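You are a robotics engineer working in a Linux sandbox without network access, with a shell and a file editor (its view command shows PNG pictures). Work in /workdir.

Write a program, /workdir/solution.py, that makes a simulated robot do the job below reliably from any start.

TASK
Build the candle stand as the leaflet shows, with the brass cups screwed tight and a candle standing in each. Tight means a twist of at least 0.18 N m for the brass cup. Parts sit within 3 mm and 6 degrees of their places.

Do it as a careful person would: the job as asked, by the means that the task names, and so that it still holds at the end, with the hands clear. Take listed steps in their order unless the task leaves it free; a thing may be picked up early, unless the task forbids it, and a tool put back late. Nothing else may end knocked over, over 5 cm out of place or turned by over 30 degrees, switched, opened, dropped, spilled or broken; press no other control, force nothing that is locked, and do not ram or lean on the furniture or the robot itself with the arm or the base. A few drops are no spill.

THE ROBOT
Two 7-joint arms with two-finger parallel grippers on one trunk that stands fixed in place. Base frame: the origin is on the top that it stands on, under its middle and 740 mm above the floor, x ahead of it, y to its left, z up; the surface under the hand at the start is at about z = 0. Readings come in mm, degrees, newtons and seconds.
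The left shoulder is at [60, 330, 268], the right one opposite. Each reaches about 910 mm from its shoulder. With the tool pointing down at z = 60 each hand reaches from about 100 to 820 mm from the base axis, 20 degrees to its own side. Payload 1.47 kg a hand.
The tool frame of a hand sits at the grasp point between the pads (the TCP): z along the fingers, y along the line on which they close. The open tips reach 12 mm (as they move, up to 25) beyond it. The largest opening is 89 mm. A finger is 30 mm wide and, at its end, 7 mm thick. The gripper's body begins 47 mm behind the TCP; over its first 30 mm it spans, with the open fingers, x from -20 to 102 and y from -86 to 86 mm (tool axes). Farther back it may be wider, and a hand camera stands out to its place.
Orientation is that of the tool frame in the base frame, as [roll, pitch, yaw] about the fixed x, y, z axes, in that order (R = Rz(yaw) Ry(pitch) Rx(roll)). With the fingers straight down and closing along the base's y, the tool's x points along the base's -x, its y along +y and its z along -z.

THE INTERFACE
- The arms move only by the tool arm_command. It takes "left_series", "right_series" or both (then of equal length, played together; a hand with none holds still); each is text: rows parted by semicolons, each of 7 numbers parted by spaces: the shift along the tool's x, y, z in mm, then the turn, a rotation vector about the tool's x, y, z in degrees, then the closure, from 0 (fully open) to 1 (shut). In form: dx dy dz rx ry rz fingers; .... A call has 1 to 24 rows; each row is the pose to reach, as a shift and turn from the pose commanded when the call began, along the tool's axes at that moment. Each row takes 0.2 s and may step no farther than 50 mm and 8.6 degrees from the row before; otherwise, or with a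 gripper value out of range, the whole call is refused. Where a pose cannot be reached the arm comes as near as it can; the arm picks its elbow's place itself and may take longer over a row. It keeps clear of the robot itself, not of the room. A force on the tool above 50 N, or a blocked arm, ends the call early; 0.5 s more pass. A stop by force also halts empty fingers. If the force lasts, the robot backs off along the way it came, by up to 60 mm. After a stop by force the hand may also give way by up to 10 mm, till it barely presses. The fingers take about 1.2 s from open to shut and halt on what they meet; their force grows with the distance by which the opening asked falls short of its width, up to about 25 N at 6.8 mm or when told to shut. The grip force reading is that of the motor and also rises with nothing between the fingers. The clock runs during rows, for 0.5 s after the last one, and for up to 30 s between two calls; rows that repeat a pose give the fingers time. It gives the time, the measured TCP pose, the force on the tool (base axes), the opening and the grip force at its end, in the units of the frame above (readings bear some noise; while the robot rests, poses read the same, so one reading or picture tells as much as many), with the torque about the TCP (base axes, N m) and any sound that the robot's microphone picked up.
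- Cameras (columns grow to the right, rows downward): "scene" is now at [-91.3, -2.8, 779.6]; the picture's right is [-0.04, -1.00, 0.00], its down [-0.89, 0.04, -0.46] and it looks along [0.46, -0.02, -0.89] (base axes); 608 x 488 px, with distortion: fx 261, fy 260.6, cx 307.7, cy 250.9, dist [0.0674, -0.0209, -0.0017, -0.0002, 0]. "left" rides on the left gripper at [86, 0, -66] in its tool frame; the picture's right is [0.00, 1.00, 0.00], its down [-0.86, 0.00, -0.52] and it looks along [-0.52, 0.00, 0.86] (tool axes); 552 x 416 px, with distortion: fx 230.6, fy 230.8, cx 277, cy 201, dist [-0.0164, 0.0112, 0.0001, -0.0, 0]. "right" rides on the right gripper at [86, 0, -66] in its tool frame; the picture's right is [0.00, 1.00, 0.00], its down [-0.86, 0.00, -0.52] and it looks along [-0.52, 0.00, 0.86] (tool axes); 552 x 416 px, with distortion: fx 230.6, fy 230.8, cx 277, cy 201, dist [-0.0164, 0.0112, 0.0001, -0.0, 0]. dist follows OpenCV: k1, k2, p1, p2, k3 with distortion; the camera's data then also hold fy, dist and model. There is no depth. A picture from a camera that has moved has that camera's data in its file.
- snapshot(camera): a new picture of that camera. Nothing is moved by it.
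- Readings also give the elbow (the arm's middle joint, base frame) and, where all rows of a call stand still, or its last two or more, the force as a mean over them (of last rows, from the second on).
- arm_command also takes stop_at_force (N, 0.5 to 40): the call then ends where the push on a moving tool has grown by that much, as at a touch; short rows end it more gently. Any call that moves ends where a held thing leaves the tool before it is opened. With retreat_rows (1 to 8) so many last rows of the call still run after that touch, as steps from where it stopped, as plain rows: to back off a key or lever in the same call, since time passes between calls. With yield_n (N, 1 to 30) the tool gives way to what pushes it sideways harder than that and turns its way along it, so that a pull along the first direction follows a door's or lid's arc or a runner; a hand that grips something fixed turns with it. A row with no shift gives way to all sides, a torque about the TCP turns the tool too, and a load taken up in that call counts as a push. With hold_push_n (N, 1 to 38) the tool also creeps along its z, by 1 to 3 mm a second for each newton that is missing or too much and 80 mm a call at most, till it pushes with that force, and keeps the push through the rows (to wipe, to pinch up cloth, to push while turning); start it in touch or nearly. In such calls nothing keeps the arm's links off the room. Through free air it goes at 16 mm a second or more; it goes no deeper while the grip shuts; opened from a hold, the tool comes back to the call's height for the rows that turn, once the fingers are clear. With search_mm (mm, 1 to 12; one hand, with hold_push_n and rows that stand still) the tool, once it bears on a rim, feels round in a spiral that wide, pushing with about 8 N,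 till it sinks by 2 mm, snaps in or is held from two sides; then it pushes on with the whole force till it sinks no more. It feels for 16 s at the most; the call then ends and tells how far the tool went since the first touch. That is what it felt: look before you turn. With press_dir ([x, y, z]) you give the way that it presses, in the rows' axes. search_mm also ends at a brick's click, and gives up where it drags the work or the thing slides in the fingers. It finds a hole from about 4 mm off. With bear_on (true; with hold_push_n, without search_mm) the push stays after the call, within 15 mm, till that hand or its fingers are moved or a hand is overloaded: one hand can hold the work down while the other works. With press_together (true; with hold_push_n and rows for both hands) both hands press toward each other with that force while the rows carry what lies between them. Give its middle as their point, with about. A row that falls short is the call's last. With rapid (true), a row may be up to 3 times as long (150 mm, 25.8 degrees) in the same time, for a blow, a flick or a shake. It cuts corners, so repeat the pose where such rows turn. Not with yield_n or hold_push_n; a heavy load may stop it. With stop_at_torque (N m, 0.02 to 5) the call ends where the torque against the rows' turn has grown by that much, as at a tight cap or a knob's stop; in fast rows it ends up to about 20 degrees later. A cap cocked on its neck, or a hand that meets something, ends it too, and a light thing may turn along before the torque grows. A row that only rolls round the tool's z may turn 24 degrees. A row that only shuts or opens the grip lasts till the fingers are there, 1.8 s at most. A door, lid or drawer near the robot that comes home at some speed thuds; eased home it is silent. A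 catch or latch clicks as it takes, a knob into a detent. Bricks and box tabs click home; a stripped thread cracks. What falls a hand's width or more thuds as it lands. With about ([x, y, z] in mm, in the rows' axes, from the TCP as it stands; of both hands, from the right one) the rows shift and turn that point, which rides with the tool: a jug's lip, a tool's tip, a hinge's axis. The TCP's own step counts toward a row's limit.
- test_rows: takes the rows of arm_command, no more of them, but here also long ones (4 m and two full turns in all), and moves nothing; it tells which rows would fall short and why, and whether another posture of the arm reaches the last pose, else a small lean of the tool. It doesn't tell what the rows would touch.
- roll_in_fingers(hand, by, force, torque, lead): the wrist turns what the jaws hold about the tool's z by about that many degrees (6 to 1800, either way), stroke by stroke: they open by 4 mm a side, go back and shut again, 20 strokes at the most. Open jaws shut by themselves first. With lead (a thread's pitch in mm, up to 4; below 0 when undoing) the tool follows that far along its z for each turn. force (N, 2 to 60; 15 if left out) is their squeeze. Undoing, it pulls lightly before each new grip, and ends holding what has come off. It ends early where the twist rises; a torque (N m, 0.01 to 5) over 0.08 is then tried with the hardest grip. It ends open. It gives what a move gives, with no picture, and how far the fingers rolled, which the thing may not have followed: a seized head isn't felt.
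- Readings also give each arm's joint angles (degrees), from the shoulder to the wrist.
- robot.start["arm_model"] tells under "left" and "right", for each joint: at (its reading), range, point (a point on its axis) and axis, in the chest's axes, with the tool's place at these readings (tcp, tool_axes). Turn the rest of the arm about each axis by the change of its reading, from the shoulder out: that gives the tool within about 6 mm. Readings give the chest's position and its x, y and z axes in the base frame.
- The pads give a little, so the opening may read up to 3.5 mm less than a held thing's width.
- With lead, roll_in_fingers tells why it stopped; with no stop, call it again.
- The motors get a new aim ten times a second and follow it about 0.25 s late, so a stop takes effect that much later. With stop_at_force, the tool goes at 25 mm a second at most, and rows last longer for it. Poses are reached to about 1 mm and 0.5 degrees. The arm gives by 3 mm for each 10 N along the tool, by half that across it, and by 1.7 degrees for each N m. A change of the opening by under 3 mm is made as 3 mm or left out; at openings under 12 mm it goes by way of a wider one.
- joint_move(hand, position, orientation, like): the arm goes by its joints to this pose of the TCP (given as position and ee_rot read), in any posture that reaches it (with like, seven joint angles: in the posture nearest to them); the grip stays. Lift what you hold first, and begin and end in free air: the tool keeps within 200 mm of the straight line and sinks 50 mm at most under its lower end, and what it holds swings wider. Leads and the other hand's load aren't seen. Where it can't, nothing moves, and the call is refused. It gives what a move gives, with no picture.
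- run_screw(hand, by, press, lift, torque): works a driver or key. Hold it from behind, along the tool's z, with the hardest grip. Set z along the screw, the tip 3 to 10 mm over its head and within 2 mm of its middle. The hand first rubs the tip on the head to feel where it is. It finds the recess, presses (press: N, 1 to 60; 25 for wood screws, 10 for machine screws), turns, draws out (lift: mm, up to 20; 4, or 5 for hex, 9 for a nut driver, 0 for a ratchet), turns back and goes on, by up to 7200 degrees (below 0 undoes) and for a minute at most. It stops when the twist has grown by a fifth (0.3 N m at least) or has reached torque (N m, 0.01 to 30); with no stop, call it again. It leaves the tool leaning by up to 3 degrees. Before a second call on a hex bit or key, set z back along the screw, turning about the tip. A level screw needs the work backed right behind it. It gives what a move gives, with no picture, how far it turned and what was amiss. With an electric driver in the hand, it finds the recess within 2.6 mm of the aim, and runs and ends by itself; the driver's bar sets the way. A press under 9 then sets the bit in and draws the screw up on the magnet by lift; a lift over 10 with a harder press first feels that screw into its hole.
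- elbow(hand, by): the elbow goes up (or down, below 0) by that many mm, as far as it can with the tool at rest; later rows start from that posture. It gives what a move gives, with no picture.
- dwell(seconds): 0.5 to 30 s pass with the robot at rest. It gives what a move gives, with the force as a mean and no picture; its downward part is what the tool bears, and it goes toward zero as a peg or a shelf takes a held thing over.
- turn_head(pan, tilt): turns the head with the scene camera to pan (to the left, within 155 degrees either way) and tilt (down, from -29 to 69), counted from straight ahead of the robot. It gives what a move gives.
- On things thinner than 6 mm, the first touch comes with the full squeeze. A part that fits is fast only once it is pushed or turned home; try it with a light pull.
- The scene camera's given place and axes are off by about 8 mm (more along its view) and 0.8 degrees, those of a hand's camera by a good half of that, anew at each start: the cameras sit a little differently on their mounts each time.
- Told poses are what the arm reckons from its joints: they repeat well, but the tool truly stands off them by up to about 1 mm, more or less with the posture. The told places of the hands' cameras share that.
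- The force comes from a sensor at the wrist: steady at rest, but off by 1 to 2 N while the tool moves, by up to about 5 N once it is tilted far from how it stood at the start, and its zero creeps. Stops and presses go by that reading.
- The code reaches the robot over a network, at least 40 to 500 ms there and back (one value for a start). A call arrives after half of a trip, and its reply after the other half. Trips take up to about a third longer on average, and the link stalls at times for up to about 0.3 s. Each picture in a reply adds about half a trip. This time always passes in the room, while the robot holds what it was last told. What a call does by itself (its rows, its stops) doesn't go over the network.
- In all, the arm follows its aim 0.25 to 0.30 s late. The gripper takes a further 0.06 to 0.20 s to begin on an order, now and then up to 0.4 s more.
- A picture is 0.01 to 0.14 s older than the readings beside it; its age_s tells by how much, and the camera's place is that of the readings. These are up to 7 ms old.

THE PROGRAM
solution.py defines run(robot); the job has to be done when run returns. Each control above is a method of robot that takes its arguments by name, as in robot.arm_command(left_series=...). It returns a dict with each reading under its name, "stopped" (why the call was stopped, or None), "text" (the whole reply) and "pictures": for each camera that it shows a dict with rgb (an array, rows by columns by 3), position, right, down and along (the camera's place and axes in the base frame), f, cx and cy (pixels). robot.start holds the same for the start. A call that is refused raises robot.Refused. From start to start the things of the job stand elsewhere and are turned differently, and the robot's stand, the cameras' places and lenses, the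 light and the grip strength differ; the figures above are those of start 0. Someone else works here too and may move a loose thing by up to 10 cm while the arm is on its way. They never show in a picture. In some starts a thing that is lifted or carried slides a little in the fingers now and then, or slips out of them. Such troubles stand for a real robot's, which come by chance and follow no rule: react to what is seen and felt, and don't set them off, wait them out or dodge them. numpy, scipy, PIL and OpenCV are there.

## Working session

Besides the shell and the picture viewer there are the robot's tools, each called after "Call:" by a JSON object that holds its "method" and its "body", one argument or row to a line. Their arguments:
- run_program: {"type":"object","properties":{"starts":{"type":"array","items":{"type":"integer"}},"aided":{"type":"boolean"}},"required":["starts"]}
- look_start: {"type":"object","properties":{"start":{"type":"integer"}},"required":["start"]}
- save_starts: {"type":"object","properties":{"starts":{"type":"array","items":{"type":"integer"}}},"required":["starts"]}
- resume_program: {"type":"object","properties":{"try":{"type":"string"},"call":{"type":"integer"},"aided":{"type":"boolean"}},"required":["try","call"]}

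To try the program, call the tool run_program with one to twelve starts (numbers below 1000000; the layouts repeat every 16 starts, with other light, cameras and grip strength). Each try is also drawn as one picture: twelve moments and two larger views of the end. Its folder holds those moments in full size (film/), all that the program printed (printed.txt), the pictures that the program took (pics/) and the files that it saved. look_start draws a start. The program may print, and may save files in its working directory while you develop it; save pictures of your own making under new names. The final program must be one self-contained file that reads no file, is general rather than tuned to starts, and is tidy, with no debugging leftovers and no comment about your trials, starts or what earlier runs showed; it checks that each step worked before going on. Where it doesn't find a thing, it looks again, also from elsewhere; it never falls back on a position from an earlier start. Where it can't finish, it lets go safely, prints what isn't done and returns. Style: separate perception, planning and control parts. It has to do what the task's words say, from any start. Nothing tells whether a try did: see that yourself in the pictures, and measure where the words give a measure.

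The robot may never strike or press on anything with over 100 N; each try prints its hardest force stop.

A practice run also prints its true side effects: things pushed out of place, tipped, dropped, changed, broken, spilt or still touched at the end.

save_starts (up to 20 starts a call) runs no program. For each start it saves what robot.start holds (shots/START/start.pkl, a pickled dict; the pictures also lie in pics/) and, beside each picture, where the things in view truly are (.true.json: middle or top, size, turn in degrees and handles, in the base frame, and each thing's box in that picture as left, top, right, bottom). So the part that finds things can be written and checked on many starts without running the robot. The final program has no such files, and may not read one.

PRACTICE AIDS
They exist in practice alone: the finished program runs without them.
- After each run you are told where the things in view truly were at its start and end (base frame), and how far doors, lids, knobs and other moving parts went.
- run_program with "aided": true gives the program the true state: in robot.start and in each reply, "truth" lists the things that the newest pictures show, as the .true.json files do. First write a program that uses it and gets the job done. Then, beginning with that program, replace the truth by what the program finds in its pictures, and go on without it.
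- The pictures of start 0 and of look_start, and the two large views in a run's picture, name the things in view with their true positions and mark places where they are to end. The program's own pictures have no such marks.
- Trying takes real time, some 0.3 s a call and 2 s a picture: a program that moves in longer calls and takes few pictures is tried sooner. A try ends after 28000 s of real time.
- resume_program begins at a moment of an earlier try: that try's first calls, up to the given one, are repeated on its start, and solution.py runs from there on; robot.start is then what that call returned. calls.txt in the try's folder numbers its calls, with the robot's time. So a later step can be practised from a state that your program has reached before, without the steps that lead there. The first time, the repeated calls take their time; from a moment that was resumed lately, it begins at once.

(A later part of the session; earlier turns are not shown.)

```bash
cd /workdir; cat src/e_plan.py
```

```text
# ======================================================================================
# Planning
# ======================================================================================

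DOWN = np.diag([-1.0, 1.0, -1.0])   # the tool's axes with the fingers straight down
HAND_CAMERA = np.array([86.0, 0.0, -66.0])
FULL_OPENING = 88.7
APPROACH = 55.0     # length of the last, straight stretch toward a part
LOOK_GAP = 25.0     # how far over its rod a part is held for the last look
STROKE_STEP = 23.0  # roll of one row when screwing


def other_side(side):
    return 'left' if side == 'right' else 'right'


def hand_pose(side, position, heading, lean=0.0):
    """A pose given for the right hand, mirrored for the left; its camera looks toward the heading."""
    mirror = 1 if side == 'right' else -1
    return Pose(np.array(position) * (1, mirror, 1), turn(Z * heading * mirror) @ turn(Y * -lean) @ DOWN)


LOOKOUTS = [((470, -70, 320), 180), ((330, -110, 290), 200, -12), ((470, -330, 320), 180),
            ((400, -230, 300), 110), ((400, -230, 260), 50), ((400, -230, 260), -90)]
OTHER_LOOKOUTS = [((430, -200, 230), 150, -25), ((430, -200, 200), 180, 20), ((420, -30, 260), 90),
                  ((420, -380, 260), 215), ((330, -60, 260), 0), ((440, -350, 260), -20)]
RESTS = [((450, -400, 450), 180), ((340, -400, 300), 180), ((330, -420, 600), 180)]


def line_of_balls(a, b, radius):
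    count = int(np.linalg.norm(np.subtract(b, a)) / radius) + 2
    return np.c_[np.linspace(a, b, count), np.full(count, radius)]


def part_balls(kind, pose):
    """Spheres (x, y, z, radius) that cover a part."""
    if kind == 'candle':
        return np.array([[*pose.apply(Z * z), r] for z, r in [*((z, 12) for z in range(-46, 39, 12)), (48, 9.5), (60, 5)]])
    return np.array([[*pose.p, np.linalg.norm(SHAPES[kind].cloud, axis=1).max()]])


def rod_balls(stand, rod):
    foot = X * ROD_SPOTS[rod]
    return line_of_balls(stand.apply(foot), stand.apply(foot + Z * (ROD_LENGTHS[rod] - 4)), 6.0)


BODY_BALLS = np.vstack([[(0, 0, 5, 60)], line_of_balls((0, 0, 40), (-10, 0, 110), 34),
                        line_of_balls((-120, 0, 95), (50, 0, 95), 34), line_of_balls((-10, 0, 110), (-110, 0, 780), 38)] +
                       [line_of_balls(foot, foot + Z * 290, 64) for foot in ARM_FEET.values()])


def box(xs, ys, zs, frame=Pose()):
    """A box that spans these ranges in a frame: its pose and its half sizes."""
    spans = np.array([xs, ys, zs], float)
    return frame @ Pose(spans.mean(1)), np.abs(spans[:, 1] - spans[:, 0]) / 2


def box_distance(local, half):
    beyond = np.abs(local) - half
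    return np.linalg.norm(np.maximum(beyond, 0), axis=-1) + np.minimum(beyond.max(-1), 0)


def hand_boxes(opening):
    """The middles and half sizes of boxes that cover a hand, in tool axes."""
    tip, pad, knuckle = finger_tip(opening), opening / 2, 54 + 0.36 * opening
    boxes = [box((-24, 24), (-52, 52), (-80, -45)), box((-38, 38), (-45, 45), (-180, -80)),
             box((-57, -30), (-18, 18), (-117, -80)), box((72, 108), (-22, 22), (-96, -63)),
             box((36, 85), (-22, 22), (-125, -85))]
    for s in (-1, 1):
        boxes += [box((-15, 15), (s * pad, s * (pad + 7)), (tip - 10, tip)),
                  box((-15, 15), (s * pad, s * (pad + 13)), (tip - 38, tip - 10)),
                  box((-12, 12), (s * (pad - 3), s * (pad + 30)), (tip - 55, tip - 38)),
                  box((-12, 12), (s * 20, s * knuckle), (-85, tip - 55))]
    return np.array([pose.p for pose, _ in boxes]), np.array([half for _, half in boxes])


def tip_points(opening):
    """Points along the edges of the finger tips, in tool axes."""
    pad = opening / 2
    return block(np.linspace(-15, 15, 5), (-pad - 7, -pad, pad, pad + 7), (finger_tip(opening),))


def ground_gap(board, points):
    """How far points lie over the board or the table, allowing for doubt about the board's edge."""
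    return points[..., 2] - BOARD_TOP * (board.inside(points) > -3)


@dataclass
class Obstacles:
    balls: np.ndarray
    boxes: list
    board: Board
    top: float      # height of the tallest thing on the table

    def box_gap(self, points):
        return np.min([box_distance(pose.local(points), half) for pose, half in self.boxes], axis=0)

    def hand_gap(self, p, R, opening):
        """For each pose of a hand, its distance from the obstacles; below 0 also where it meets the ground."""
        middles, halves = hand_boxes(opening)
        corners = (middles[:, None] + halves[:, None] * block((-1, 1), (-1, 1), (-1, 1))).reshape(-1, 3)
        points = p[:, None] + np.vstack([corners, tip_points(opening)]) @ R.transpose(0, 2, 1)
        gap = self.box_gap(points).min(1)
        local = (self.balls[:, :3] - p[:, None]) @ R
        pose, ball = np.nonzero(np.linalg.norm(local + Z * 75, axis=2) < 160 + self.balls[:, 3])
        np.minimum.at(gap, pose, box_distance(local[pose, ball, None] - middles, halves).min(1) - self.balls[ball, 3])
        return np.where(ground_gap(self.board, points).min(1) < 1.0, -1.0, gap)

    def ball_gap(self, balls):
        """For each set of spheres (n x m x 4), its distance from the obstacles."""
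        centres, radii = balls[..., :3], balls[..., 3]
        apart = cdist(centres.reshape(-1, 3), self.balls[:, :3]) - self.balls[:, 3]
        return (np.minimum(apart.min(1).reshape(radii.shape), self.box_gap(centres)) - radii).min(1)


def obstacles_of(world, idle_arm, but_part=None, but_rod=None, but_stand=False):
    """All that a working arm must keep clear of; before the first survey, a cautious guess."""
    room = world.room or Room(730.0, -540.0, 650.0, (730.0, 0.0, 0.0))
    everywhere = (-2000, 2000)
    boxes = [box((room.far - 20, 2000), everywhere, everywhere), box((-2000, -340), everywhere, everywhere),
             box(everywhere, (-2000, room.right + 20), everywhere), box(everywhere, (room.left + 300, 2000), everywhere)]
    foot, *span = room.leaflet
    if span[1] > span[0]:
        boxes.append(box((-12, 120), (span[0] - 10, span[1] + 10), (-60, 320), Pose([foot, 0, 0], turn(Y * 22))))
    things = [part_balls(s.kind, s.pose) for s in world.loose if s is not but_part]
    if world.stand and not but_stand:
        boxes.append(box((-152, 152), (-44, 44), (-BASE_HEIGHT, 1), world.stand))
        things += [rod_balls(world.stand, rod) for rod in range(3) if rod != but_rod]
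        things += [part_balls(seat.kind, pose) for seat, pose in world.on_stand(world.stand) if seat.rod != but_rod]
    if world.rack:
        boxes.append(box((-89, 89), (-23, 23), (-RACK_TOP, 1), world.rack))
    tops = [pose.p[2] + SHAPES[seat.kind].height / 2 + 10 for seat, pose in world.on_stand(world.stand or Pose())]
    return Obstacles(np.vstack(things + [BODY_BALLS, idle_arm + (0, 0, 0, 15)]), boxes,
                     world.board or Board(Pose(), np.full(2, 2000.0)), max(tops + [160.0]))


class Arm:
    """The kinematics of one arm; its methods take many postures at once."""

    def __init__(self, side, start):
        model = start['arm_model'][side]
        chest = Pose(start['chest position'], nearest_rotation(np.transpose(start['chest axes'])))
        self.side = side
        self.reference, self.limits = np.array(model['at']), np.array(model['range'])
        self.points = chest.apply(model['point'])
        self.axes = np.array([unit(chest.R @ axis) for axis in model['axis']])
        self.tool = chest @ Pose(model['tcp'], nearest_rotation(np.transpose(model['tool_axes'])))

    def frames(self, q):
        """The tool's places and axes, and a point on each joint's axis with that axis."""
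        R, shift, points, axes = np.tile(np.eye(3), (len(q), 1, 1)), np.zeros((len(q), 3)), [], []
        for point, axis, angle in zip(self.points, self.axes, np.radians(q - self.reference).T[..., None, None]):
            points.append(R @ point + shift)
            axes.append(R @ axis)
            skew = np.cross(np.eye(3), axis)
            R = R @ (np.eye(3) + np.sin(angle) * skew + (1 - np.cos(angle)) * (skew @ skew))
            shift = points[-1] - R @ point
        return R @ self.tool.p + shift, R @ self.tool.R, np.stack(points, 1), np.stack(axes, 1)

    def follow(self, q, p, R, rounds=5, elbow_up=False):
        """The postures that the least joint motion from q leads to at these poses, and which of them are valid."""
        for _ in range(rounds):
            at, facing, points, axes = self.frames(q)
            miss = np.c_[(p - at) / 300, Rotation.from_matrix(R @ facing.transpose(0, 2, 1)).as_rotvec(),
                         -np.radians(q[:, 2]) * elbow_up]
            swivel = np.tile(np.eye(7)[:, 2:3] * elbow_up, (len(q), 1, 1))
            gains = np.concatenate([np.cross(axes, at[:, None] - points) / 300, axes, swivel], 2)
            step = np.linalg.solve(gains @ gains.transpose(0, 2, 1) + 2e-4 * np.eye(7), gains @ miss[..., None])[..., 0]
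            q = q + np.degrees(step * np.minimum(1, 0.6 / np.abs(step).max(1, keepdims=True).clip(1e-9)))
        if elbow_up:
            q[:, 6] = (q[:, 6] + 180) % 360 - 180
        spare = np.array([8, 6, 8, 5, 8, 8, 12])
        within = ((q > self.limits[:, 0] + spare) & (q < self.limits[:, 1] - spare)).all(1)
        return q, within & (np.abs(miss).max(1) < 4e-3) & (q[:, 3] > 36)

    def reach(self, p, R):
        """The postures with the elbow up that reach these poses, and which of them are valid."""
        wrist = p - 200 * R[:, :, 2] - self.points[0]
        q = np.tile([0.0, 0, 0, 115, 0, 70, 0], (len(p), 1))
        q[:, 0] = np.degrees(np.arctan2(wrist[:, 1], wrist[:, 0])) * self.axes[0, 2]
        _, facing, _, axes = self.frames(q)
        q[:, 6] = (Rotation.from_matrix(R @ facing.transpose(0, 2, 1)).as_rotvec(degrees=True) * axes[:, 6]).sum(1)
        return self.follow(q, p, R, rounds=14, elbow_up=True)

    def posture(self, pose):
        q, valid = self.reach(pose.p[None], pose.R[None])
        return q[0] if valid[0] else None

    def pose(self, q):
        p, R, _, _ = self.frames(q[None])
        return Pose(p[0], R[0])

    def balls(self, q, whole=False):
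        """Spheres that cover the moving links, or the hand as well."""
        p, R, points, axes = self.frames(q)
        shoulder, upper, elbow, wrist, flange = (points[:, k] for k in (1, 2, 3, 4, 6))
        corner = wrist - axes[:, 4] * ((wrist - elbow) * axes[:, 4]).sum(1, keepdims=True)
        spheres = [(shoulder + (upper - shoulder) * 0.75, 65), (upper, 65), (elbow, 72), (corner, 58), (wrist, 60)]
        spheres += [(corner + (wrist - corner) * k, 52) for k in (0.2, 0.4, 0.6, 0.8)]
        spheres += [(flange - R[:, :, 2] * k, 48) for k in (30, 70, 110)]
        if whole:
            spheres += [(p + R @ np.array(at, float), r) for at, r in (((0, 0, -15), 60), ((0, 0, -85), 80), ((85, 0, -85), 40))]
        return np.stack([np.c_[centre, np.full(len(q), radius)] for centre, radius in spheres], 1)

    def gap(self, q, obstacles, opening, load=None):
        """For each posture, the distance from the obstacles of the arm, its hand and a load (spheres in tool axes)."""
        p, R, _, _ = self.frames(q)
        gap = np.minimum(obstacles.hand_gap(p, R, opening), obstacles.ball_gap(self.balls(q)))
        if load is None:
            return gap
        carried = np.dstack([p[:, None] + load[:, :3] @ R.transpose(0, 2, 1), np.tile(load[:, 3], (len(q), 1))])
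        return np.minimum(gap, obstacles.ball_gap(carried))


def waypoints(arm, first, last, top):
    """Postures with the fingers down, round about the way between two places."""
    home = np.array([380, 0.4 * arm.points[0, 1], max(first[2], last[2], top + 110)])
    places = [place + shift for place in (first, last, (first + last) / 2, (first + home) / 2, (last + home) / 2, home)
              for shift in (0 * Z, 80 * Z, 160 * Z, 70 * X, -70 * X, 70 * Y, -70 * Y)]
    turns = [turn(Z * heading) @ DOWN for heading in range(0, 360, 40)]
    q, valid = arm.reach(np.repeat(places, len(turns), 0), np.tile(turns, (len(places), 1, 1)))
    return q[valid]


def route(arm, start, goal, obstacles, opening, load=None, barred=()):
    """Postures, ending with the goal, between which the arm can swing freely; or None."""
    def free(a, b):
        if any(np.abs(a - x).max() < 5 and np.abs(b - y).max() < 5 for x, y in barred):
            return False
        q = np.linspace(a, b, int(np.abs(b - a).max() / 3) + 3)
        path, gap = arm.frames(q)[0], arm.gap(q, obstacles, opening, load)
        wide = np.linalg.norm(np.cross(path - path[0], unit(path[-1] - path[0])), axis=1).max() > 160
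        sinks = path[:, 2].min() < min(path[0, 2], path[-1, 2]) - 35
        return not wide and not sinks and gap.min() > min(12, gap[0] - 2, gap[-1] - 2)

    if free(start, goal):
        return [goal]
    vias = waypoints(arm, arm.pose(start).p, arm.pose(goal).p, obstacles.top)
    postures = np.vstack([start, goal, vias[arm.gap(vias, obstacles, opening, load) > 12]])
    costs = 120 + cdist(postures, postures, 'minkowski', p=2, w=(4, 4, 2, 2, 1, 1, 0.3)) ** 1.15
    tried = np.zeros(costs.shape, bool)
    for _ in range(600):
        lengths, following = dijkstra(costs, indices=1, return_predecessors=True)
        if np.isinf(lengths[0]):
            break
        way = [0]
        while way[-1] != 1:
            way.append(following[way[-1]])
        for i, j in itertools.pairwise(way):
            if not tried[i, j] and not free(postures[i], postures[j]):
                costs[i, j] = costs[j, i] = np.inf
                break
            tried[i, j] = True
        else:
            return list(postures[way[1:]])
    return None


@dataclass
class Dive:
    """A way down to a goal: from a hover at cruising height by way of a pose near the goal."""
    cost: float
    hover: Pose
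    near: Pose
    goal: Pose
    posture: np.ndarray     # at the hover


def plan_dives(arm, goals, backs, obstacles, opening, hang, now, margin=2.0):
    """Rates the dives to some goals, which are approached from goal + back; None where there is no way.

    hang is how far the hand and its load reach below the TCP; now is the arm's present posture.
    """
    p, R = np.array([goal.p for goal in goals]), np.array([goal.R for goal in goals])
    near = p + backs
    hover = np.c_[near[:, :2], np.maximum(near[:, 2] + 20, obstacles.top + 25 + hang)]
    q, valid = arm.reach(hover, R)
    postures, gap = q, arm.gap(q, obstacles, opening)
    cost = np.abs(q[:, 6]) / 150 + np.abs(q - now).max(1) / 200 + np.abs(q[:, 4]) / 90
    for place in [hover + (near - hover) * k for k in (0.34, 0.67, 1)] + [near + (p - near) * k for k in (0.4, 0.7, 1)]:
        q, reached = arm.follow(q, place, R)
        valid &= reached
        gap = np.minimum(gap, arm.gap(q, obstacles, opening))
    cost += 4 * np.clip(1 - gap / 16, 0, 1) ** 2 + np.clip(q[:, 3] - 155, 0, 30) / 8 + np.clip(110 - q[:, 3], 0, 90) / 40
    cost += np.clip(15 - np.abs(q[:, 5]), 0, 15) / 10
    cost += np.clip(240 - np.linalg.norm((p - ARM_FEET[other_side(arm.side)])[:, :2], axis=1), 0, 100) / 6
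    return [Dive(cost[k], Pose(hover[k], R[k]), Pose(near[k], R[k]), goals[k], postures[k])
            if valid[k] and gap[k] > margin else None for k in range(len(goals))]


@dataclass
class Hold:
    """Where a part can be held: the height along its axis that the pads close on, and its width there."""
    line: float
    width: float
    band: tuple = (-np.inf, np.inf)     # heights that the pads must keep between


HOLDS = {'knob': [Hold(-8.5, 36)], 'ball': [Hold(0, 40)], 'disc': [Hold(0, 48)], 'candle': [Hold(25, 22, (-10, np.inf))],
         'cup': [Hold(12, 29, (-2.5, np.inf)), Hold(-13, 17.4, (-np.inf, -8.5))]}
MOST_TOOL_LEAN = 55.0


@dataclass
class Grasp:
    cost: float
    tool: Pose
    grip: Pose      # the part in tool axes
    width: float

    @property
    def opening(self):
        return self.width + 18


def pad_grips(hold, pitch):
    """The poses of a tool, in a part's frame, that hold it at this pitch, with their costs; best first."""
    R, tip, grips = turn(Y * pitch) @ DOWN, finger_tip(hold.width), []
    for aside, inset in itertools.product((0, -4, 4, -8, 8, -10, 10), (14, 11, 8.5, 7, 6, 5, 4)):
        tool = Pose(Z * hold.line - R @ (aside, 0, tip - inset), R)
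        heights = tool.apply(block((-15, 15), (0,), (tip,)))[:, 2]
        if hold.band[0] < heights.min() and heights.max() < hold.band[1]:
            firmness = min(inset, 15 - abs(aside))
            grips.append((0.5 * max(0, 6 - firmness) + 0.08 * (14 - inset) + 0.2 * abs(aside), tool))
    return sorted(grips, key=lambda grip: grip[0])


def grasps(part, board):
    """The ways to take a loose part that keep the fingers off the ground, best first."""
    found = []
    for end in (1, -1) if SHAPES[part.kind].two_way else (1,):
        axis = end * part.pose.axis
        tilt = angle_between(axis, Z)
        frame = turn(Z * np.degrees(np.arctan2(axis[1], axis[0]))) @ turn(Y * tilt)
        pitches = [p for p in (*np.arange(-180, 180, 7.5), tilt, -tilt) if abs(p) <= 90 or not SHAPES[part.kind].two_way]
        for hold, pitch in itertools.product(HOLDS[part.kind], set(pitches)):
            grips = pad_grips(hold, pitch) if abs(abs(pitch) - tilt) <= MOST_TOOL_LEAN else []
            tips = np.vstack([tip_points(hold.width), tip_points(hold.width + 18)])
            tips = np.array([tool.apply(tips) for _, tool in grips])
            for spin in range(0, 360, 15) if grips else ():
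                body = Pose(part.pose.p, frame @ turn(Z * spin))
                R = body.R @ grips[0][1].R
                lean = angle_between(R[:, 2], -Z)
                fits = np.flatnonzero(ground_gap(board, body.apply(tips)).min(1) > 2.2) if lean <= MOST_TOOL_LEAN else []
                shallow = [k for k in fits if grips[k][0] > grips[fits[0]][0] + 0.55 and grips[k][1].p[0] == grips[fits[0]][1].p[0]]
                for cost, tool in (grips[k] for k in [*fits[:1], *shallow[:1]]):
                    cost += 0.05 * lean + 0.08 * abs(pitch) + 1.5 * (abs(pitch) > 1) + 3 * abs(R[2, 1])
                    found.append(Grasp(cost, body @ tool, tool.inverse(), hold.width))
    return sorted(found + end_grasps(part, board), key=lambda grasp: grasp.cost)


def end_grasps(part, board):
    """The ways to take a lying part by its two ends, which serve only to move it to a better place."""
    height, found = SHAPES[part.kind].height, []
    if part.kind == 'candle' or abs(part.pose.tilt - 90) > 35:
        return []
    for spin, end, inset in itertools.product(range(0, 360, 10), (1, -1), (9, 6, 4)):
        R = turn(Z * spin) @ np.column_stack([Y * end, Z * end, X])
        tool = Pose(R[:, 2] * (inset - finger_tip(height)), R)
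        lean = angle_between((part.pose @ tool).axis, -Z)
        if lean < 40 and ground_gap(board, (part.pose @ tool).apply(tip_points(height + 18))).min() > 2:
            found.append(Grasp(12 + 0.05 * lean - 0.3 * inset, part.pose @ tool, tool.inverse(), height))
    return found


def way_in(tool):
    """The offset from which a tool approaches a part: from above, but never across the fingers."""
    across = tool.R[:, 1]
    return APPROACH * unit(Z - across * across[2])


def way_to(kind, tool):
    return way_in(tool) * (1.3 if kind == 'candle' else 1.0)


def off_ground(board, tool, width):
    """A tool pose, raised as far as its fingers need to keep off the ground when they close on this width."""
    tips = tool.apply(np.vstack([tip_points(width), tip_points(width + 18)]))
    return tool.shifted(Z * max(0.0, 2 - ground_gap(board, tips).min()))


def gripped(tool, part, planned):
    """How a part lies in tool axes once the fingers have closed on it, centred it and squared it."""
    axis = part.pose.axis @ tool.R
    axis = planned.axis if abs(planned.axis[1]) > 0.5 else unit(axis * (1, 0, 1)) * np.sign(axis @ planned.axis)
    return Pose(tool.local(part.pose.p) * (1, 0, 1), swing(planned.axis, axis) @ planned.R)


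def touched(grip, up, by):
    """A grip, moved along the hand camera's line of sight, for a touch has shown the part that much higher."""
    sight = grip.p - HAND_CAMERA
    return grip.shifted(by * (sight / (sight @ up) if angle_between(sight, -up) < 60 else up))


def pitch_of(grip):
    return angle_between(grip.axis, -Z)


def can_seat(kind, grip):
    """Whether a part can go to its seat with this grip; a cup must lie on the tool's axis to be screwed."""
    if kind == 'cup':
        return pitch_of(grip) < 4 and abs(grip.p[0]) < 2.5
    return pitch_of(grip) <= MOST_TOOL_LEAN


def hang_of(kind):
    return 100.0 if kind == 'candle' else 45.0


def release_height(seat, grip, width):
    """How far above its seat a bead must be let go, so that the hand keeps off the rod and the stack.

    A candle is lowered till it stands.
    """
    if seat.kind not in BEADS:
        return -3.0 * (seat.kind == 'candle')
    half, (middles, halves) = SHAPES[seat.kind].height / 2, hand_boxes(width)
    lowest = max(0.5, 2 - half - grip.local(tip_points(width))[:, 2].min())
    rod = np.arange(0, seat.entry, 1.0)
    touches = box_distance(grip.apply(np.outer(rod - half, Z))[:, None] - middles, halves).min(1) < 8
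    return max(lowest, seat.entry - rod[touches.argmax()]) if touches.any() else lowest


def plan_seating(arm, world, seat, grip, width, obstacles, now):
    """The dives that bring a part, held with this grip, to its seat; best first."""
    if not can_seat(seat.kind, grip):
        return []
    home, lift = world.seat_pose(seat), release_height(seat, grip, width)
    goals = [home @ Pose(Z * lift, turn(Z * spin)) @ grip.inverse() for spin in range(0, 360, 15)]
    dives = plan_dives(arm, goals, home.axis * (seat.entry - lift + LOOK_GAP), obstacles, width + 14, hang_of(seat.kind), now)
    dives = [dive for dive in dives if dive]
    for dive in dives:
        dive.cost += abs(dive.posture[6]) / 25 * (seat.kind == 'cup')
    return sorted(dives, key=lambda dive: dive.cost)


def free_spots(world, obstacles, kind):
    """Places in the middle of the board where a part can be put down, roomiest first."""
    spots = world.board.pose.apply(block(np.arange(-280, 281, 20), np.arange(-120, 121, 20), (25,)))
    room = obstacles.ball_gap(np.c_[spots, np.zeros(len(spots))][:, None])
    merit = np.minimum(room, 75) - np.abs(spots[:, 1]) / 25 - np.abs(spots[:, 0] - 370) / 25
    return [spots[k] for k in np.argsort(-merit)[:12:4] if room[k] > SHAPES[kind].radius + 12]


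RESTING_TILTS = {'ball': (0, 39, 60, 80)}   # it has facets; other parts stand or lie


def plan_set_down(arm, world, kind, grip, width, obstacles, now):
    """The dives that put a held part down on the board, as nearly upright as the grip allows; best first."""
    board, spots, tool = world.board, free_spots(world, obstacles, kind), grip.inverse()

    def tool_at(spot, attitude):
        return board.resting(SHAPES[kind], spot, attitude) @ tool

    def cost(attitude):
        goal = tool_at(board.pose.p, attitude)
        return off_ground(board, goal, width).p[2] - goal.p[2] + Pose(R=attitude).tilt / 15

    attitudes = [min((turn(Y * tilt) @ turn(Z * roll) for roll in range(0, 360, 5)), key=lambda R: (R @ tool.axis)[2])
                 for tilt in RESTING_TILTS.get(kind, (0, 90))]
    for attitude in sorted(attitudes, key=cost):
        if spots and angle_between(attitude @ tool.axis, -Z) <= MOST_TOOL_LEAN + 3:
            goals = [off_ground(board, tool_at(spot, turn(Z * spin) @ attitude), width)
                     for spot in spots for spin in range(0, 360, 30)]
            dives = list(filter(None, plan_dives(arm, goals, Z * APPROACH, obstacles, width + 14, hang_of(kind), now)))
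            if dives:
                return sorted(dives, key=lambda dive: dive.cost)
    return []


@dataclass
class Fetch:
    """How to take a part; unless direct, it has to be put down and taken anew before it can be seated."""
    cost: float
    side: str
    rest: int       # where the other arm waits
    part: Sighting
    grasp: Grasp
    dive: Dive
    direct: bool


def plan_fetch(arm, world, part, seat, idle_arm, rest, now, barred):
    """The best way for one arm to take a part for a seat, or None. Barred are tool poses that did not work."""
    picking = obstacles_of(world, idle_arm, but_part=part)
    seating = obstacles_of(world, idle_arm, but_part=part, but_rod=seat.rod)
    options = [g for g in grasps(part, world.board) if not any(
        np.linalg.norm(g.tool.p - pose.p) < 25 and np.linalg.norm(turn_vector(g.tool.R @ pose.R.T)) < 20 for pose in barred)]
    doubt = 5 * sum(np.linalg.norm(pose.p - part.pose.p) < 50 for pose in barred)
    onward, best = {}, None

    def onward_cost(grasp):
        key = tuple(np.round([*grasp.grip.p, *grasp.grip.axis], 1))
        if key not in onward:
            dives = plan_seating(arm, world, seat, grasp.grip, grasp.width, seating, now)
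            if dives:
                onward[key] = dives[0].cost, True
            else:
                dives = plan_set_down(arm, world, part.kind, grasp.grip, grasp.width, picking, now)
                onward[key] = dives[0].cost + 10 if dives else np.inf, False
        return onward[key]

    for _, group in itertools.groupby(enumerate(options), lambda option: option[0] // 48):
        group = [grasp for _, grasp in group]
        if best and group[0].cost + 1.5 > best.cost:
            break
        backs = np.array([way_to(part.kind, g.tool) for g in group])
        opening = max(g.opening for g in group)
        for grasp, dive in zip(group, plan_dives(arm, [g.tool for g in group], backs, picking, opening, hang_of(part.kind), now)):
            if dive and (best is None or grasp.cost + dive.cost < best.cost):
                cost, direct = onward_cost(grasp)
                cost += grasp.cost + dive.cost
                if cost < (best.cost if best else np.inf):
                    best = Fetch(cost, arm.side, rest, part, grasp, dive, direct)
    return best and replace(best, cost=best.cost + doubt)


def plan_stroke(arm, q, obstacles, opening):
    """How far the hand may roll back and forth from this posture to screw."""
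    start, counts = arm.pose(q), []
    for way in (-1, 1):
        posture, count = q[None], 0
        while count < 12:
            R = start.R @ turn(Z * way * STROKE_STEP * (count + 1))
            posture, valid = arm.follow(posture, start.p[None], R[None])
            if not valid[0] or abs(posture[0, 6]) > 150 or arm.gap(posture, obstacles, opening)[0] < 5:
                break
            count += 1
        counts.append(count)
    back = min(counts[0], max(6, 12 - counts[1]))
    return STROKE_STEP * back, STROKE_STEP * min(counts[1], 12 - back)


def rod_feet(stand):
    return stand.apply(np.outer(ROD_SPOTS, X))


def stands_firmly(world):
    """Whether the stand is level and will not tip when its rods are pressed on."""
    if world.stand.tilt > 0.1:
        return False
    if world.stand.p[2] < BASE_HEIGHT + BOARD_TOP / 2:
        return True
    overhang = -world.board.inside(rod_feet(world.stand)).min()
    return 7 * (overhang + 3) < world.board.inside(world.stand.p)


def level_places(world):
    """Poses near by in which the stand lies flat on the board, clear of the loose parts; best first."""
    balls = np.vstack([part_balls(s.kind, s.pose) for s in world.loose] + [BODY_BALLS])
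    flat = swing(world.stand.axis, Z) @ world.stand.R
    half = np.array([BASE_LENGTH / 2, BASE_WIDTH / 2, 500])

    def room(pose):
        return (box_distance(pose.local(balls[:, :3]), half) - balls[:, 3]).min()

    def moved(shift, spin):
        return Pose([*world.stand.p[:2] + shift, BOARD_TOP + BASE_HEIGHT], turn(Z * spin) @ flat)

    found = []
    for *shift, spin in itertools.product(range(-120, 121, 6), range(-72, 73, 12), range(-48, 49, 6)):
        place = moved(shift, spin)
        inside = world.board.inside(rod_feet(place)).min()
        if inside > 10 and room(place) > 6:
            cost = np.hypot(*shift) / 12 + abs(spin) / 10 + max(0, 45 - inside) / 12 + max(0, 35 - room(place)) / 6
            found.append((cost, shift, spin))
    passable = (moved(shift, spin) for _, shift, spin in sorted(found) if
                min(room(moved(np.multiply(shift, k), spin * k)) for k in (0.25, 0.5, 0.75)) > min(5, room(world.stand) - 1))
    return list(itertools.islice(passable, 5))


STAND_GRIP = Pose(Z * (ROD_LENGTHS[1] - 24), DOWN)    # the tool, in the stand's frame, when it holds the middle rod


def plan_stand_move(arm, world, place, obstacles, now):
    """A dive to the middle rod from which the stand can be carried to a place, or None."""
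    grips = [Pose(R=turn(Z * spin)) @ STAND_GRIP for spin in range(0, 360, 15)]
    back = world.stand.axis * APPROACH
    taking = plan_dives(arm, [world.stand @ grip for grip in grips], back, obstacles, 30, 30, now)
    leaving = plan_dives(arm, [place @ grip for grip in grips], Z * APPROACH, obstacles, 30, 30, now)
    pairs = [(a, b) for a, b in zip(taking, leaving) if a and b and abs(a.posture[6] - b.posture[6]) < 120]
    return min(pairs, key=lambda pair: pair[0].cost + pair[1].cost, default=None)


def aligned(tool, grip, place, axis):
    """The pose nearest to this one in which a tool holds its part at a place, along an axis."""
    part = tool @ grip
    return Pose(place, swing(part.axis, axis) @ part.R) @ grip.inverse()
```

```bash
cd /workdir; cat src/d_world.py src/f_control.py
```

```text
def in_front(clouds, view, subject):
    """Those of some upright things that stand nearer to a camera than a subject's place; all if there is none."""
    def away(point):
        return np.linalg.norm((point - view.camera.p)[:2])

    return [cloud for cloud in clouds if subject is None or away(cloud.mean(0)) < away(subject)]


@dataclass
class Shot:
    """A picture from a hand's camera, with that hand's pose and opening, and clouds that cover what it holds."""
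    picture: dict
    tool: Pose
    opening: float
    load: list = field(default_factory=list)


class Camera:
    """A hand's camera: how it sits off its told place, and how it shows colours."""

    def __init__(self):
        self.mount, self.tint, self.slack = np.zeros(6), None, 6.0

    def develop(self, shot, subject=None):
        """A view that is blind to the robot, or only to what of it stands in front of a subject's place."""
        view = View(shot.picture, self.mount)
        hand = [shot.tool.apply(cloud) for cloud in hand_clouds(shot.opening, self.slack)]
        view = view.without(hand + shot.load + in_front(ROBOT_CLOUDS, view, subject))
        if self.tint is not None:
            classify(view, self.tint)
        return view

    def balance(self, shots):
        self.tint = board_tint([self.develop(shot) for shot in shots])

    def calibrate(self, shots, board):
        """Finds the mount with which upright parts, seen from several sides, keep their places."""
        views = [self.develop(shot) for shot in shots]

        def level(xy):
            return board.inside(xy) > -250 and abs(board.inside(xy)) > 25

        marks = distinct([s for view in views for s in find_parts([view], board, level, SMALL_KINDS, examine_upright)
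                          if s.quality > 0.7])
        guess = np.array([board.resting(SHAPES[mark.kind], mark.pose.p).p for mark in marks])
        places = guess
        for reach in (12, 0):
            sights = [(view, k, pixel) for view in views for k, mark in enumerate(marks)
                      for pixel in centre_pixel(view, SHAPES[mark.kind], Pose(places[k]), reach)]
            if len(sights) < len(marks) + 4:
                return False
            self.mount, places = adjust_mount(sights, guess)
            for view in views:
                view.remount(self.mount)
        self.slack = 1.5
        return True


SMALL_KINDS = BEADS + ('cup',)


def centre_pixel(view, shape, pose, reach):
    """Where a view shows the middle of an upright part near this pose: one pixel, or none."""
    whole = view.camera.local(pose.p)[2] > 50 and view.shows(view.project(pose.apply(shape.cloud))).all()
    if not whole or view.ray(view.project(pose.p))[2] > -0.55:
        return []
    pose, support = fit([(view, shape)], centred(view, shape, pose, reach)[0] if reach else pose, leeway(10, 0, 0))
    return [view.project(pose.p)] if support > 0.6 else []


def adjust_mount(sights, guess):
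    """The mount and the places that best explain some sights, each a view, a place's index and a pixel."""
    def misses(values):
        mount, places = Pose().nudged(values[:6]), values[6:].reshape(-1, 3)
        pixels = [(view.project(places[k], view.told @ mount) - pixel) / 0.3 for view, k, pixel in sights]
        return np.concatenate(pixels + [values[:3] / 5, values[3:6], ((places - guess) / (50, 50, 0.3)).ravel()])

    rough = least_squares(misses, np.r_[np.zeros(6), guess.ravel()], loss='soft_l1')
    values = least_squares(misses, rough.x, loss='cauchy', f_scale=1.5).x
    return values[:6], values[6:].reshape(-1, 3)


def clouds_of(kind, pose):
    return [pose.apply(piece) for piece in SHAPES[kind].pieces]


class World:
    """What is known of the table: the room, the stand with what is seated on it, and the loose parts."""

    def __init__(self):
        self.board = self.room = self.stand = self.rack = None
        self.seats = leaflet_seats()
        self.seated = []
        self.rider = None       # how far above its seat the next part is, if it is on its rod but not done with
        self.in_hand = False    # whether the next part is being carried
        self.loose = []
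        self.doubtful = []      # places where a close look did not find what a far one had shown

    @property
    def next_seat(self):
        return next((seat for seat in self.seats if seat not in self.seated), None)

    def needed(self, kind):
        """How many parts of a kind must still lie loose."""
        under_way = self.next_seat if self.in_hand or self.rider is not None else None
        return sum(seat.kind == kind for seat in self.seats if seat not in self.seated and seat != under_way)

    def seat_next(self):
        self.seated.append(self.next_seat)
        self.rider = None

    def seat_pose(self, seat):
        return self.stand @ Pose(seat.middle)

    def on_stand(self, stand):
        """The seats whose parts are on the stand, each with that part's pose."""
        found = [(seat, stand @ Pose(seat.middle)) for seat in self.seated]
        if self.rider is not None:
            found.append((self.next_seat, stand @ Pose(self.next_seat.middle + Z * self.rider)))
        return found

    def seated_clouds(self, stand):
        return [cloud for seat, pose in self.on_stand(stand) for cloud in clouds_of(seat.kind, pose)]

    def rod_targets(self, views, rod):
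        """What shows best of a rod, in the stand's frame: its bare end and its topmost part, but for a loose candle."""
        stack = [(seat.kind, pose.p) for seat, pose in self.on_stand(Pose()) if seat.rod == rod and seat.kind != 'candle']
        shapes = [SHAPES[kind].moved(middle) for kind, middle in stack[-1:]]
        foot = 3 + max((shape.cloud[:, 2].max() for shape in shapes), default=0)
        shapes += [rod_shape(rod, foot)] if foot < ROD_LENGTHS[rod] - 12 else []
        candles = [cloud for seat, pose in self.on_stand(self.stand or Pose()) if seat.kind == 'candle'
                   for cloud in clouds_of(seat.kind, pose)]
        return [(view, shape) for view in (view.without(candles) for view in views) for shape in shapes]

    def stand_targets(self, views, pose):
        covered = self.seated_clouds(pose)
        return ([base_target(view.without(covered), pose) for view in views] +
                [target for rod in range(3) for target in self.rod_targets(views, rod)])

    def find_stand(self, views):
        """Looks for the stand anywhere; tells whether it was found."""
        starts = [pose for pose in (rough_base(views), self.stand) if pose]
        fits = [fit(self.stand_targets(views, pose), pose, leeway(20, 5, 5, 8), reaches=(6, 5, 4, 3, 3, 2, 2, 1.5, 1.5))
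                for pose in starts]
        pose, support = max(fits, key=lambda f: f[1], default=(None, 0.0))
        log('find_stand', [round(f[1], 2) for f in fits], pose and pose.p, pose and round(pose.tilt, 1))  #DEV
        if support < 0.5:
            return False
        if pose.R[:, 0] @ (self.stand.R[:, 0] if self.stand else Y) < 0:
            pose = pose @ Pose(R=turn(Z * 180))
        if pose.tilt < 1.2:
            ground = BOARD_TOP if pose.p[2] - BASE_HEIGHT > BOARD_TOP / 2 - 1 else 0.0
            pose = Pose([*pose.p[:2], ground + BASE_HEIGHT], swing(pose.axis, Z) @ pose.R)
        self.stand = pose
        return True

    def track_stand(self, views, rod):
        """Refits the stand near where it was, best at this rod; tells whether the views bear that out."""
        pose, support = fit(self.stand_targets(views, self.stand), self.stand, leeway(3, 0, 0, 1.5),
                            reaches=(6, 4, 3, 2, 1.5, 1.5))
        there, rod_support = fit(self.rod_targets(views, rod), pose, leeway(0.3, 0, 0), reaches=(2, 1.5, 1.5))
        log('track', pose.p - self.stand.p, there.p - pose.p, 'sup %.2f %.2f' % (support, rod_support), 'rod', there.apply(X * ROD_SPOTS[rod]))  #DEV
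        if support > 0.5:
            self.stand = there if rod_support > 0.4 else pose
        return support > 0.35

    def height_on_rod(self, views, seat):
        """How far above this seat the views show a part on its rod, or None if they show none."""
        shape, home = SHAPES[seat.kind], self.seat_pose(seat)
        others = [cloud for other, pose in self.on_stand(self.stand) if other.rod != seat.rod
                  for cloud in clouds_of(other.kind, pose)]
        views = [view.unshaded().without(in_front(others, view, home.p)) for view in views]
        views = [view for view in views if view.shows(view.project(home.apply(shape.cloud))).mean() > 0.4]
        targets = [(view, shape) for view in sorted(views, key=lambda view: -view.scale(home.p))[:3]]
        slide = np.c_[leeway(0.6 if seat.kind == 'candle' else 0.15, 0, 0), np.r_[home.axis * 3, 0, 0, 0]]
        best, height = 0.5, None
        for start in np.arange(0, seat.entry, 4.0) if targets else ():
            pose, quality = rated_fit(targets, home.shifted(home.axis * start), slide)
            if start == 0: log('rod-check', seat, 'q %.2f h %.1f' % (quality, (pose.p - home.p) @ home.axis))  #DEV
            if quality > best:
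                best, height = quality, float((pose.p - home.p) @ home.axis)
            if best > 0.7:
                break
        log('  best q %.2f' % best, height)  #DEV
        return height if height is None or height > -1.5 * seat.tolerance else None

    def open_ground(self, xy):
        """Whether a loose part can lie at this place."""
        room, (x, y) = self.room, xy[:2]
        on_leaflet = x > room.leaflet[0] and room.leaflet[1] < y < room.leaflet[2]
        on_stand = (np.abs(self.stand.local([x, y, self.stand.p[2]])[:2]) < (BASE_LENGTH / 2, BASE_WIDTH / 2)).all()
        return -90 < x < room.far and room.right < y < room.left and not on_leaflet and not on_stand

    def clear_of_stand(self, view, subject=None):
        """A view that is blind to the stacks on the stand, or only to those in front of a subject's place."""
        return view.without(in_front(self.seated_clouds(self.stand), view, subject))

    def find_loose(self, views):
        """Lists the loose parts anew, from views of the whole table."""
        views = [self.clear_of_stand(view) for view in views]
        standing = [s for s in standing_candles(views) if self.open_ground(s.pose.p)]
        if len(standing) > 1 and (self.rack is None or len(standing) == 3):
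            self.rack = rectangle(np.float32([s.pose.p[:2] for s in standing]), RACK_TOP)[0]
        views = [view.without([c for s in standing for c in clouds_of('candle', s.pose)]) for view in views]
        found = standing + lying_candles(views, self.board) + find_parts(views, self.board, self.open_ground, SMALL_KINDS)
        for s in found:
            s.quality -= 0.15 * sum(np.linalg.norm(s.pose.p - place) < 8 for place in self.doubtful)
        self.loose = []
        for kind in SHAPES:
            ranked = distinct([s for s in found if s.kind == kind and self.open_ground(s.pose.p)])
            self.loose += [s for k, s in enumerate(ranked) if k < self.needed(kind) or s.quality > 0.72]

    def forget(self, part):
        self.doubtful.append(part.pose.p)
        self.loose = [s for s in self.loose if s is not part]

    def missing(self):
        return [kind for kind in SHAPES if sum(s.kind == kind for s in self.loose) < self.needed(kind)]

    def refit(self, view, part):
        """Fits a loose part to a close view; tells whether it still lies where it was thought to."""
        view = self.clear_of_stand(view, part.pose.p)
        if part.kind == 'candle' and part.pose.tilt < 30:
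            seen = examine_candle([view], part.pose)
        else:
            lean = 8 if part.pose.tilt > 0 or part.kind == 'ball' else 0
            seen = appraise([view], part.kind, part.pose, leeway(5, 0.15, lean))
        edges = fit([(view.unshaded(), SHAPES[part.kind])], seen.pose, leeway(0.1, 0, 0), reaches=(1.5,))[1]
        log('refit', part.kind, seen.pose.p, seen.pose.p - part.pose.p, 'tilt %.0f/%.0f e %.2f q %.2f' % (part.pose.tilt, seen.pose.tilt, edges, seen.quality))  #DEV
        if (seen.quality < 0.4 and edges < 0.7) or np.linalg.norm(seen.pose.p - part.pose.p) > 6:
            return False
        axis = Z if part.pose.tilt == 0 and seen.pose.tilt < 7 else seen.pose.axis * np.sign(seen.pose.axis @ part.pose.axis)
        part.pose = Pose(seen.pose.p, swing(part.pose.axis, axis) @ part.pose.R)
        return True

    def notice(self, view):
        """Adds the parts that a view shows where none was known."""
        def unknown(xy):
            near = np.linalg.norm(xy - view.camera.p[:2]) < 1.3 * view.camera.p[2]
            return near and self.open_ground(xy) and all(np.linalg.norm(xy - s.pose.p[:2]) > 14 for s in self.loose)

        tall = [c for s in self.loose if s.kind == 'candle' for c in clouds_of(s.kind, s.pose)]
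        for seen in find_parts([self.clear_of_stand(view).without(tall)], self.board, unknown, SMALL_KINDS):
            whole = view.shows(view.project(seen.pose.apply(SHAPES[seen.kind].cloud))).mean() > 0.8
            if seen.quality > 0.65 and whole and unknown(seen.pose.p[:2]):
                log('noticed', seen.kind, seen.pose.p, 'tilt %.0f q %.2f' % (seen.pose.tilt, seen.quality))  #DEV
                self.loose = [s for s in self.loose if np.linalg.norm(s.pose.p - seen.pose.p) > 28] + [seen]


# ======================================================================================
# Control
# ======================================================================================

class Setback(Exception):
    """A step did not work out, so the job has to look again."""

    def __init__(self, reason, survey=False):
        super().__init__(reason)
        self.survey = survey


class Link:
    """The robot and its latest readings."""

    def __init__(self, robot):
        self.robot, self.readings = robot, robot.start

    def call(self, control, **arguments):
        """Runs a control; returns why it was stopped, or None."""
        self.readings = getattr(self.robot, control)(**arguments)
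        log_call(self, control, arguments)  #DEV
        return self.readings['stopped']


class Hand:
    """The moves of one hand. Its aim is the pose last commanded, from which the rows of a call count."""

    def __init__(self, link, side):
        self.link, self.side = link, side
        self.aim, self.closure = self.pose, 0.0

    def reading(self, name):
        return np.array(self.link.readings[f'{self.side}_{name}'], float)

    @property
    def pose(self):
        return Pose(self.reading('position'), Rotation.from_euler('xyz', self.reading('ee_rot'), degrees=True).as_matrix())

    @property
    def posture(self):
        return self.reading('joint angles')

    @property
    def opening(self):
        return float(self.reading('width'))

    def snapshot(self):
        reply = self.link.robot.snapshot(camera=self.side)
        log_shot(self, reply)  #DEV
        return Shot(reply['pictures'][self.side], self.pose, self.opening)

    def row_to(self, goal):
        return np.r_[self.aim.local(goal.p), turn_vector(self.aim.R.T @ goal.R)]

    def series(self, rows):
        text = '; '.join(' '.join(f'{value:.3f}' for value in (*row, self.closure)) for row in rows)
        return {f'{self.side}_series': text}

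    def run(self, rows, **options):
        """Plays some rows; returns why they were stopped, or None."""
        stopped = self.link.call('arm_command', **self.series(rows), **options)
        self.aim = self.aim @ Pose().nudged(rows[-1])
        if stopped or 'yield_n' in options or np.linalg.norm(self.aim.p - self.pose.p) > 8:
            self.aim = self.pose
        return stopped

    def can_reach(self, poses):
        reply = self.link.robot.test_rows(**self.series([self.row_to(pose) for pose in poses]))
        log('test', reply['text'][:200])  #DEV
        return f'{self.side} hand would fall short' not in reply

    def glide(self, goal, step=28.0, **options):
        """Goes straight toward a goal; returns why it was stopped, or None."""
        whole = self.row_to(goal)
        count = int(max(np.linalg.norm(whole[:3]) / step, np.linalg.norm(whole[3:]) / 7)) + 1
        for left in range(count, 0, -24):
            row = self.row_to(goal) / left
            stopped = self.run([row * k for k in range(1, min(left, 24) + 1)], **options)
            if stopped:
                return stopped
        return None

    def move(self, goal, **options):
        """Goes straight to a goal that nothing should keep it from."""
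        stopped = self.glide(goal, **options)
        if stopped or np.linalg.norm(self.pose.p - goal.p) > 4:
            raise Setback(f'the {self.side} hand did not get through ({stopped})')

    def swing(self, pose, posture):
        """Goes to a pose by the joints."""
        angles = Rotation.from_matrix(pose.R).as_euler('xyz', degrees=True)
        stopped = self.link.call('joint_move', hand=self.side, position=pose.p.tolist(), orientation=angles.tolist(),
                                 like=posture.tolist())
        self.aim = pose
        if stopped or np.linalg.norm(self.pose.p - pose.p) > 6:
            self.aim = self.pose
            raise Setback(f'the {self.side} arm did not get through ({stopped})')

    def open_to(self, opening):
        self.closure = float(np.clip(1 - opening / FULL_OPENING, 0, 1))
        self.run([np.zeros(6)])

    def shut(self):
        self.open_to(0.0)

    def stir(self, down, radius, rows):
        """Presses lightly down while the tool spirals out and back, so that a hole near by can take the part."""
        across, steps = swing(Z, -down), np.arange(1, rows + 1)
        reach = radius * np.minimum(1, steps / 3) * (steps < rows)
        shifts = np.c_[reach * np.cos(steps * np.pi / 4), reach * np.sin(steps * np.pi / 4), 0 * steps] @ across.T
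        self.run(np.c_[shifts @ self.aim.R, np.zeros((rows, 3))], hold_push_n=3, yield_n=2,
                 press_dir=(down @ self.aim.R).tolist())

    def roll(self, angle, sink, **options):
        """Rolls about the tool's z and goes along it; returns how far it rolled and why it was stopped, or None."""
        before, count = self.aim, int(np.ceil(max(1, abs(angle) / STROKE_STEP, min(abs(angle) / 8, abs(sink) * 4))))
        stopped = self.run(np.outer(np.arange(1, count + 1) / count, (0, 0, sink, 0, 0, angle)), **options)
        if stopped:
            angle = np.sign(angle) * ((np.sign(angle) * turn_vector(before.R.T @ self.aim.R)[2] + 30) % 360 - 30)
        return angle, stopped

    def twist(self):
        """The torque with which the hand turns something about the tool's z."""
        return -float(self.reading('torque') @ self.aim.axis)
```

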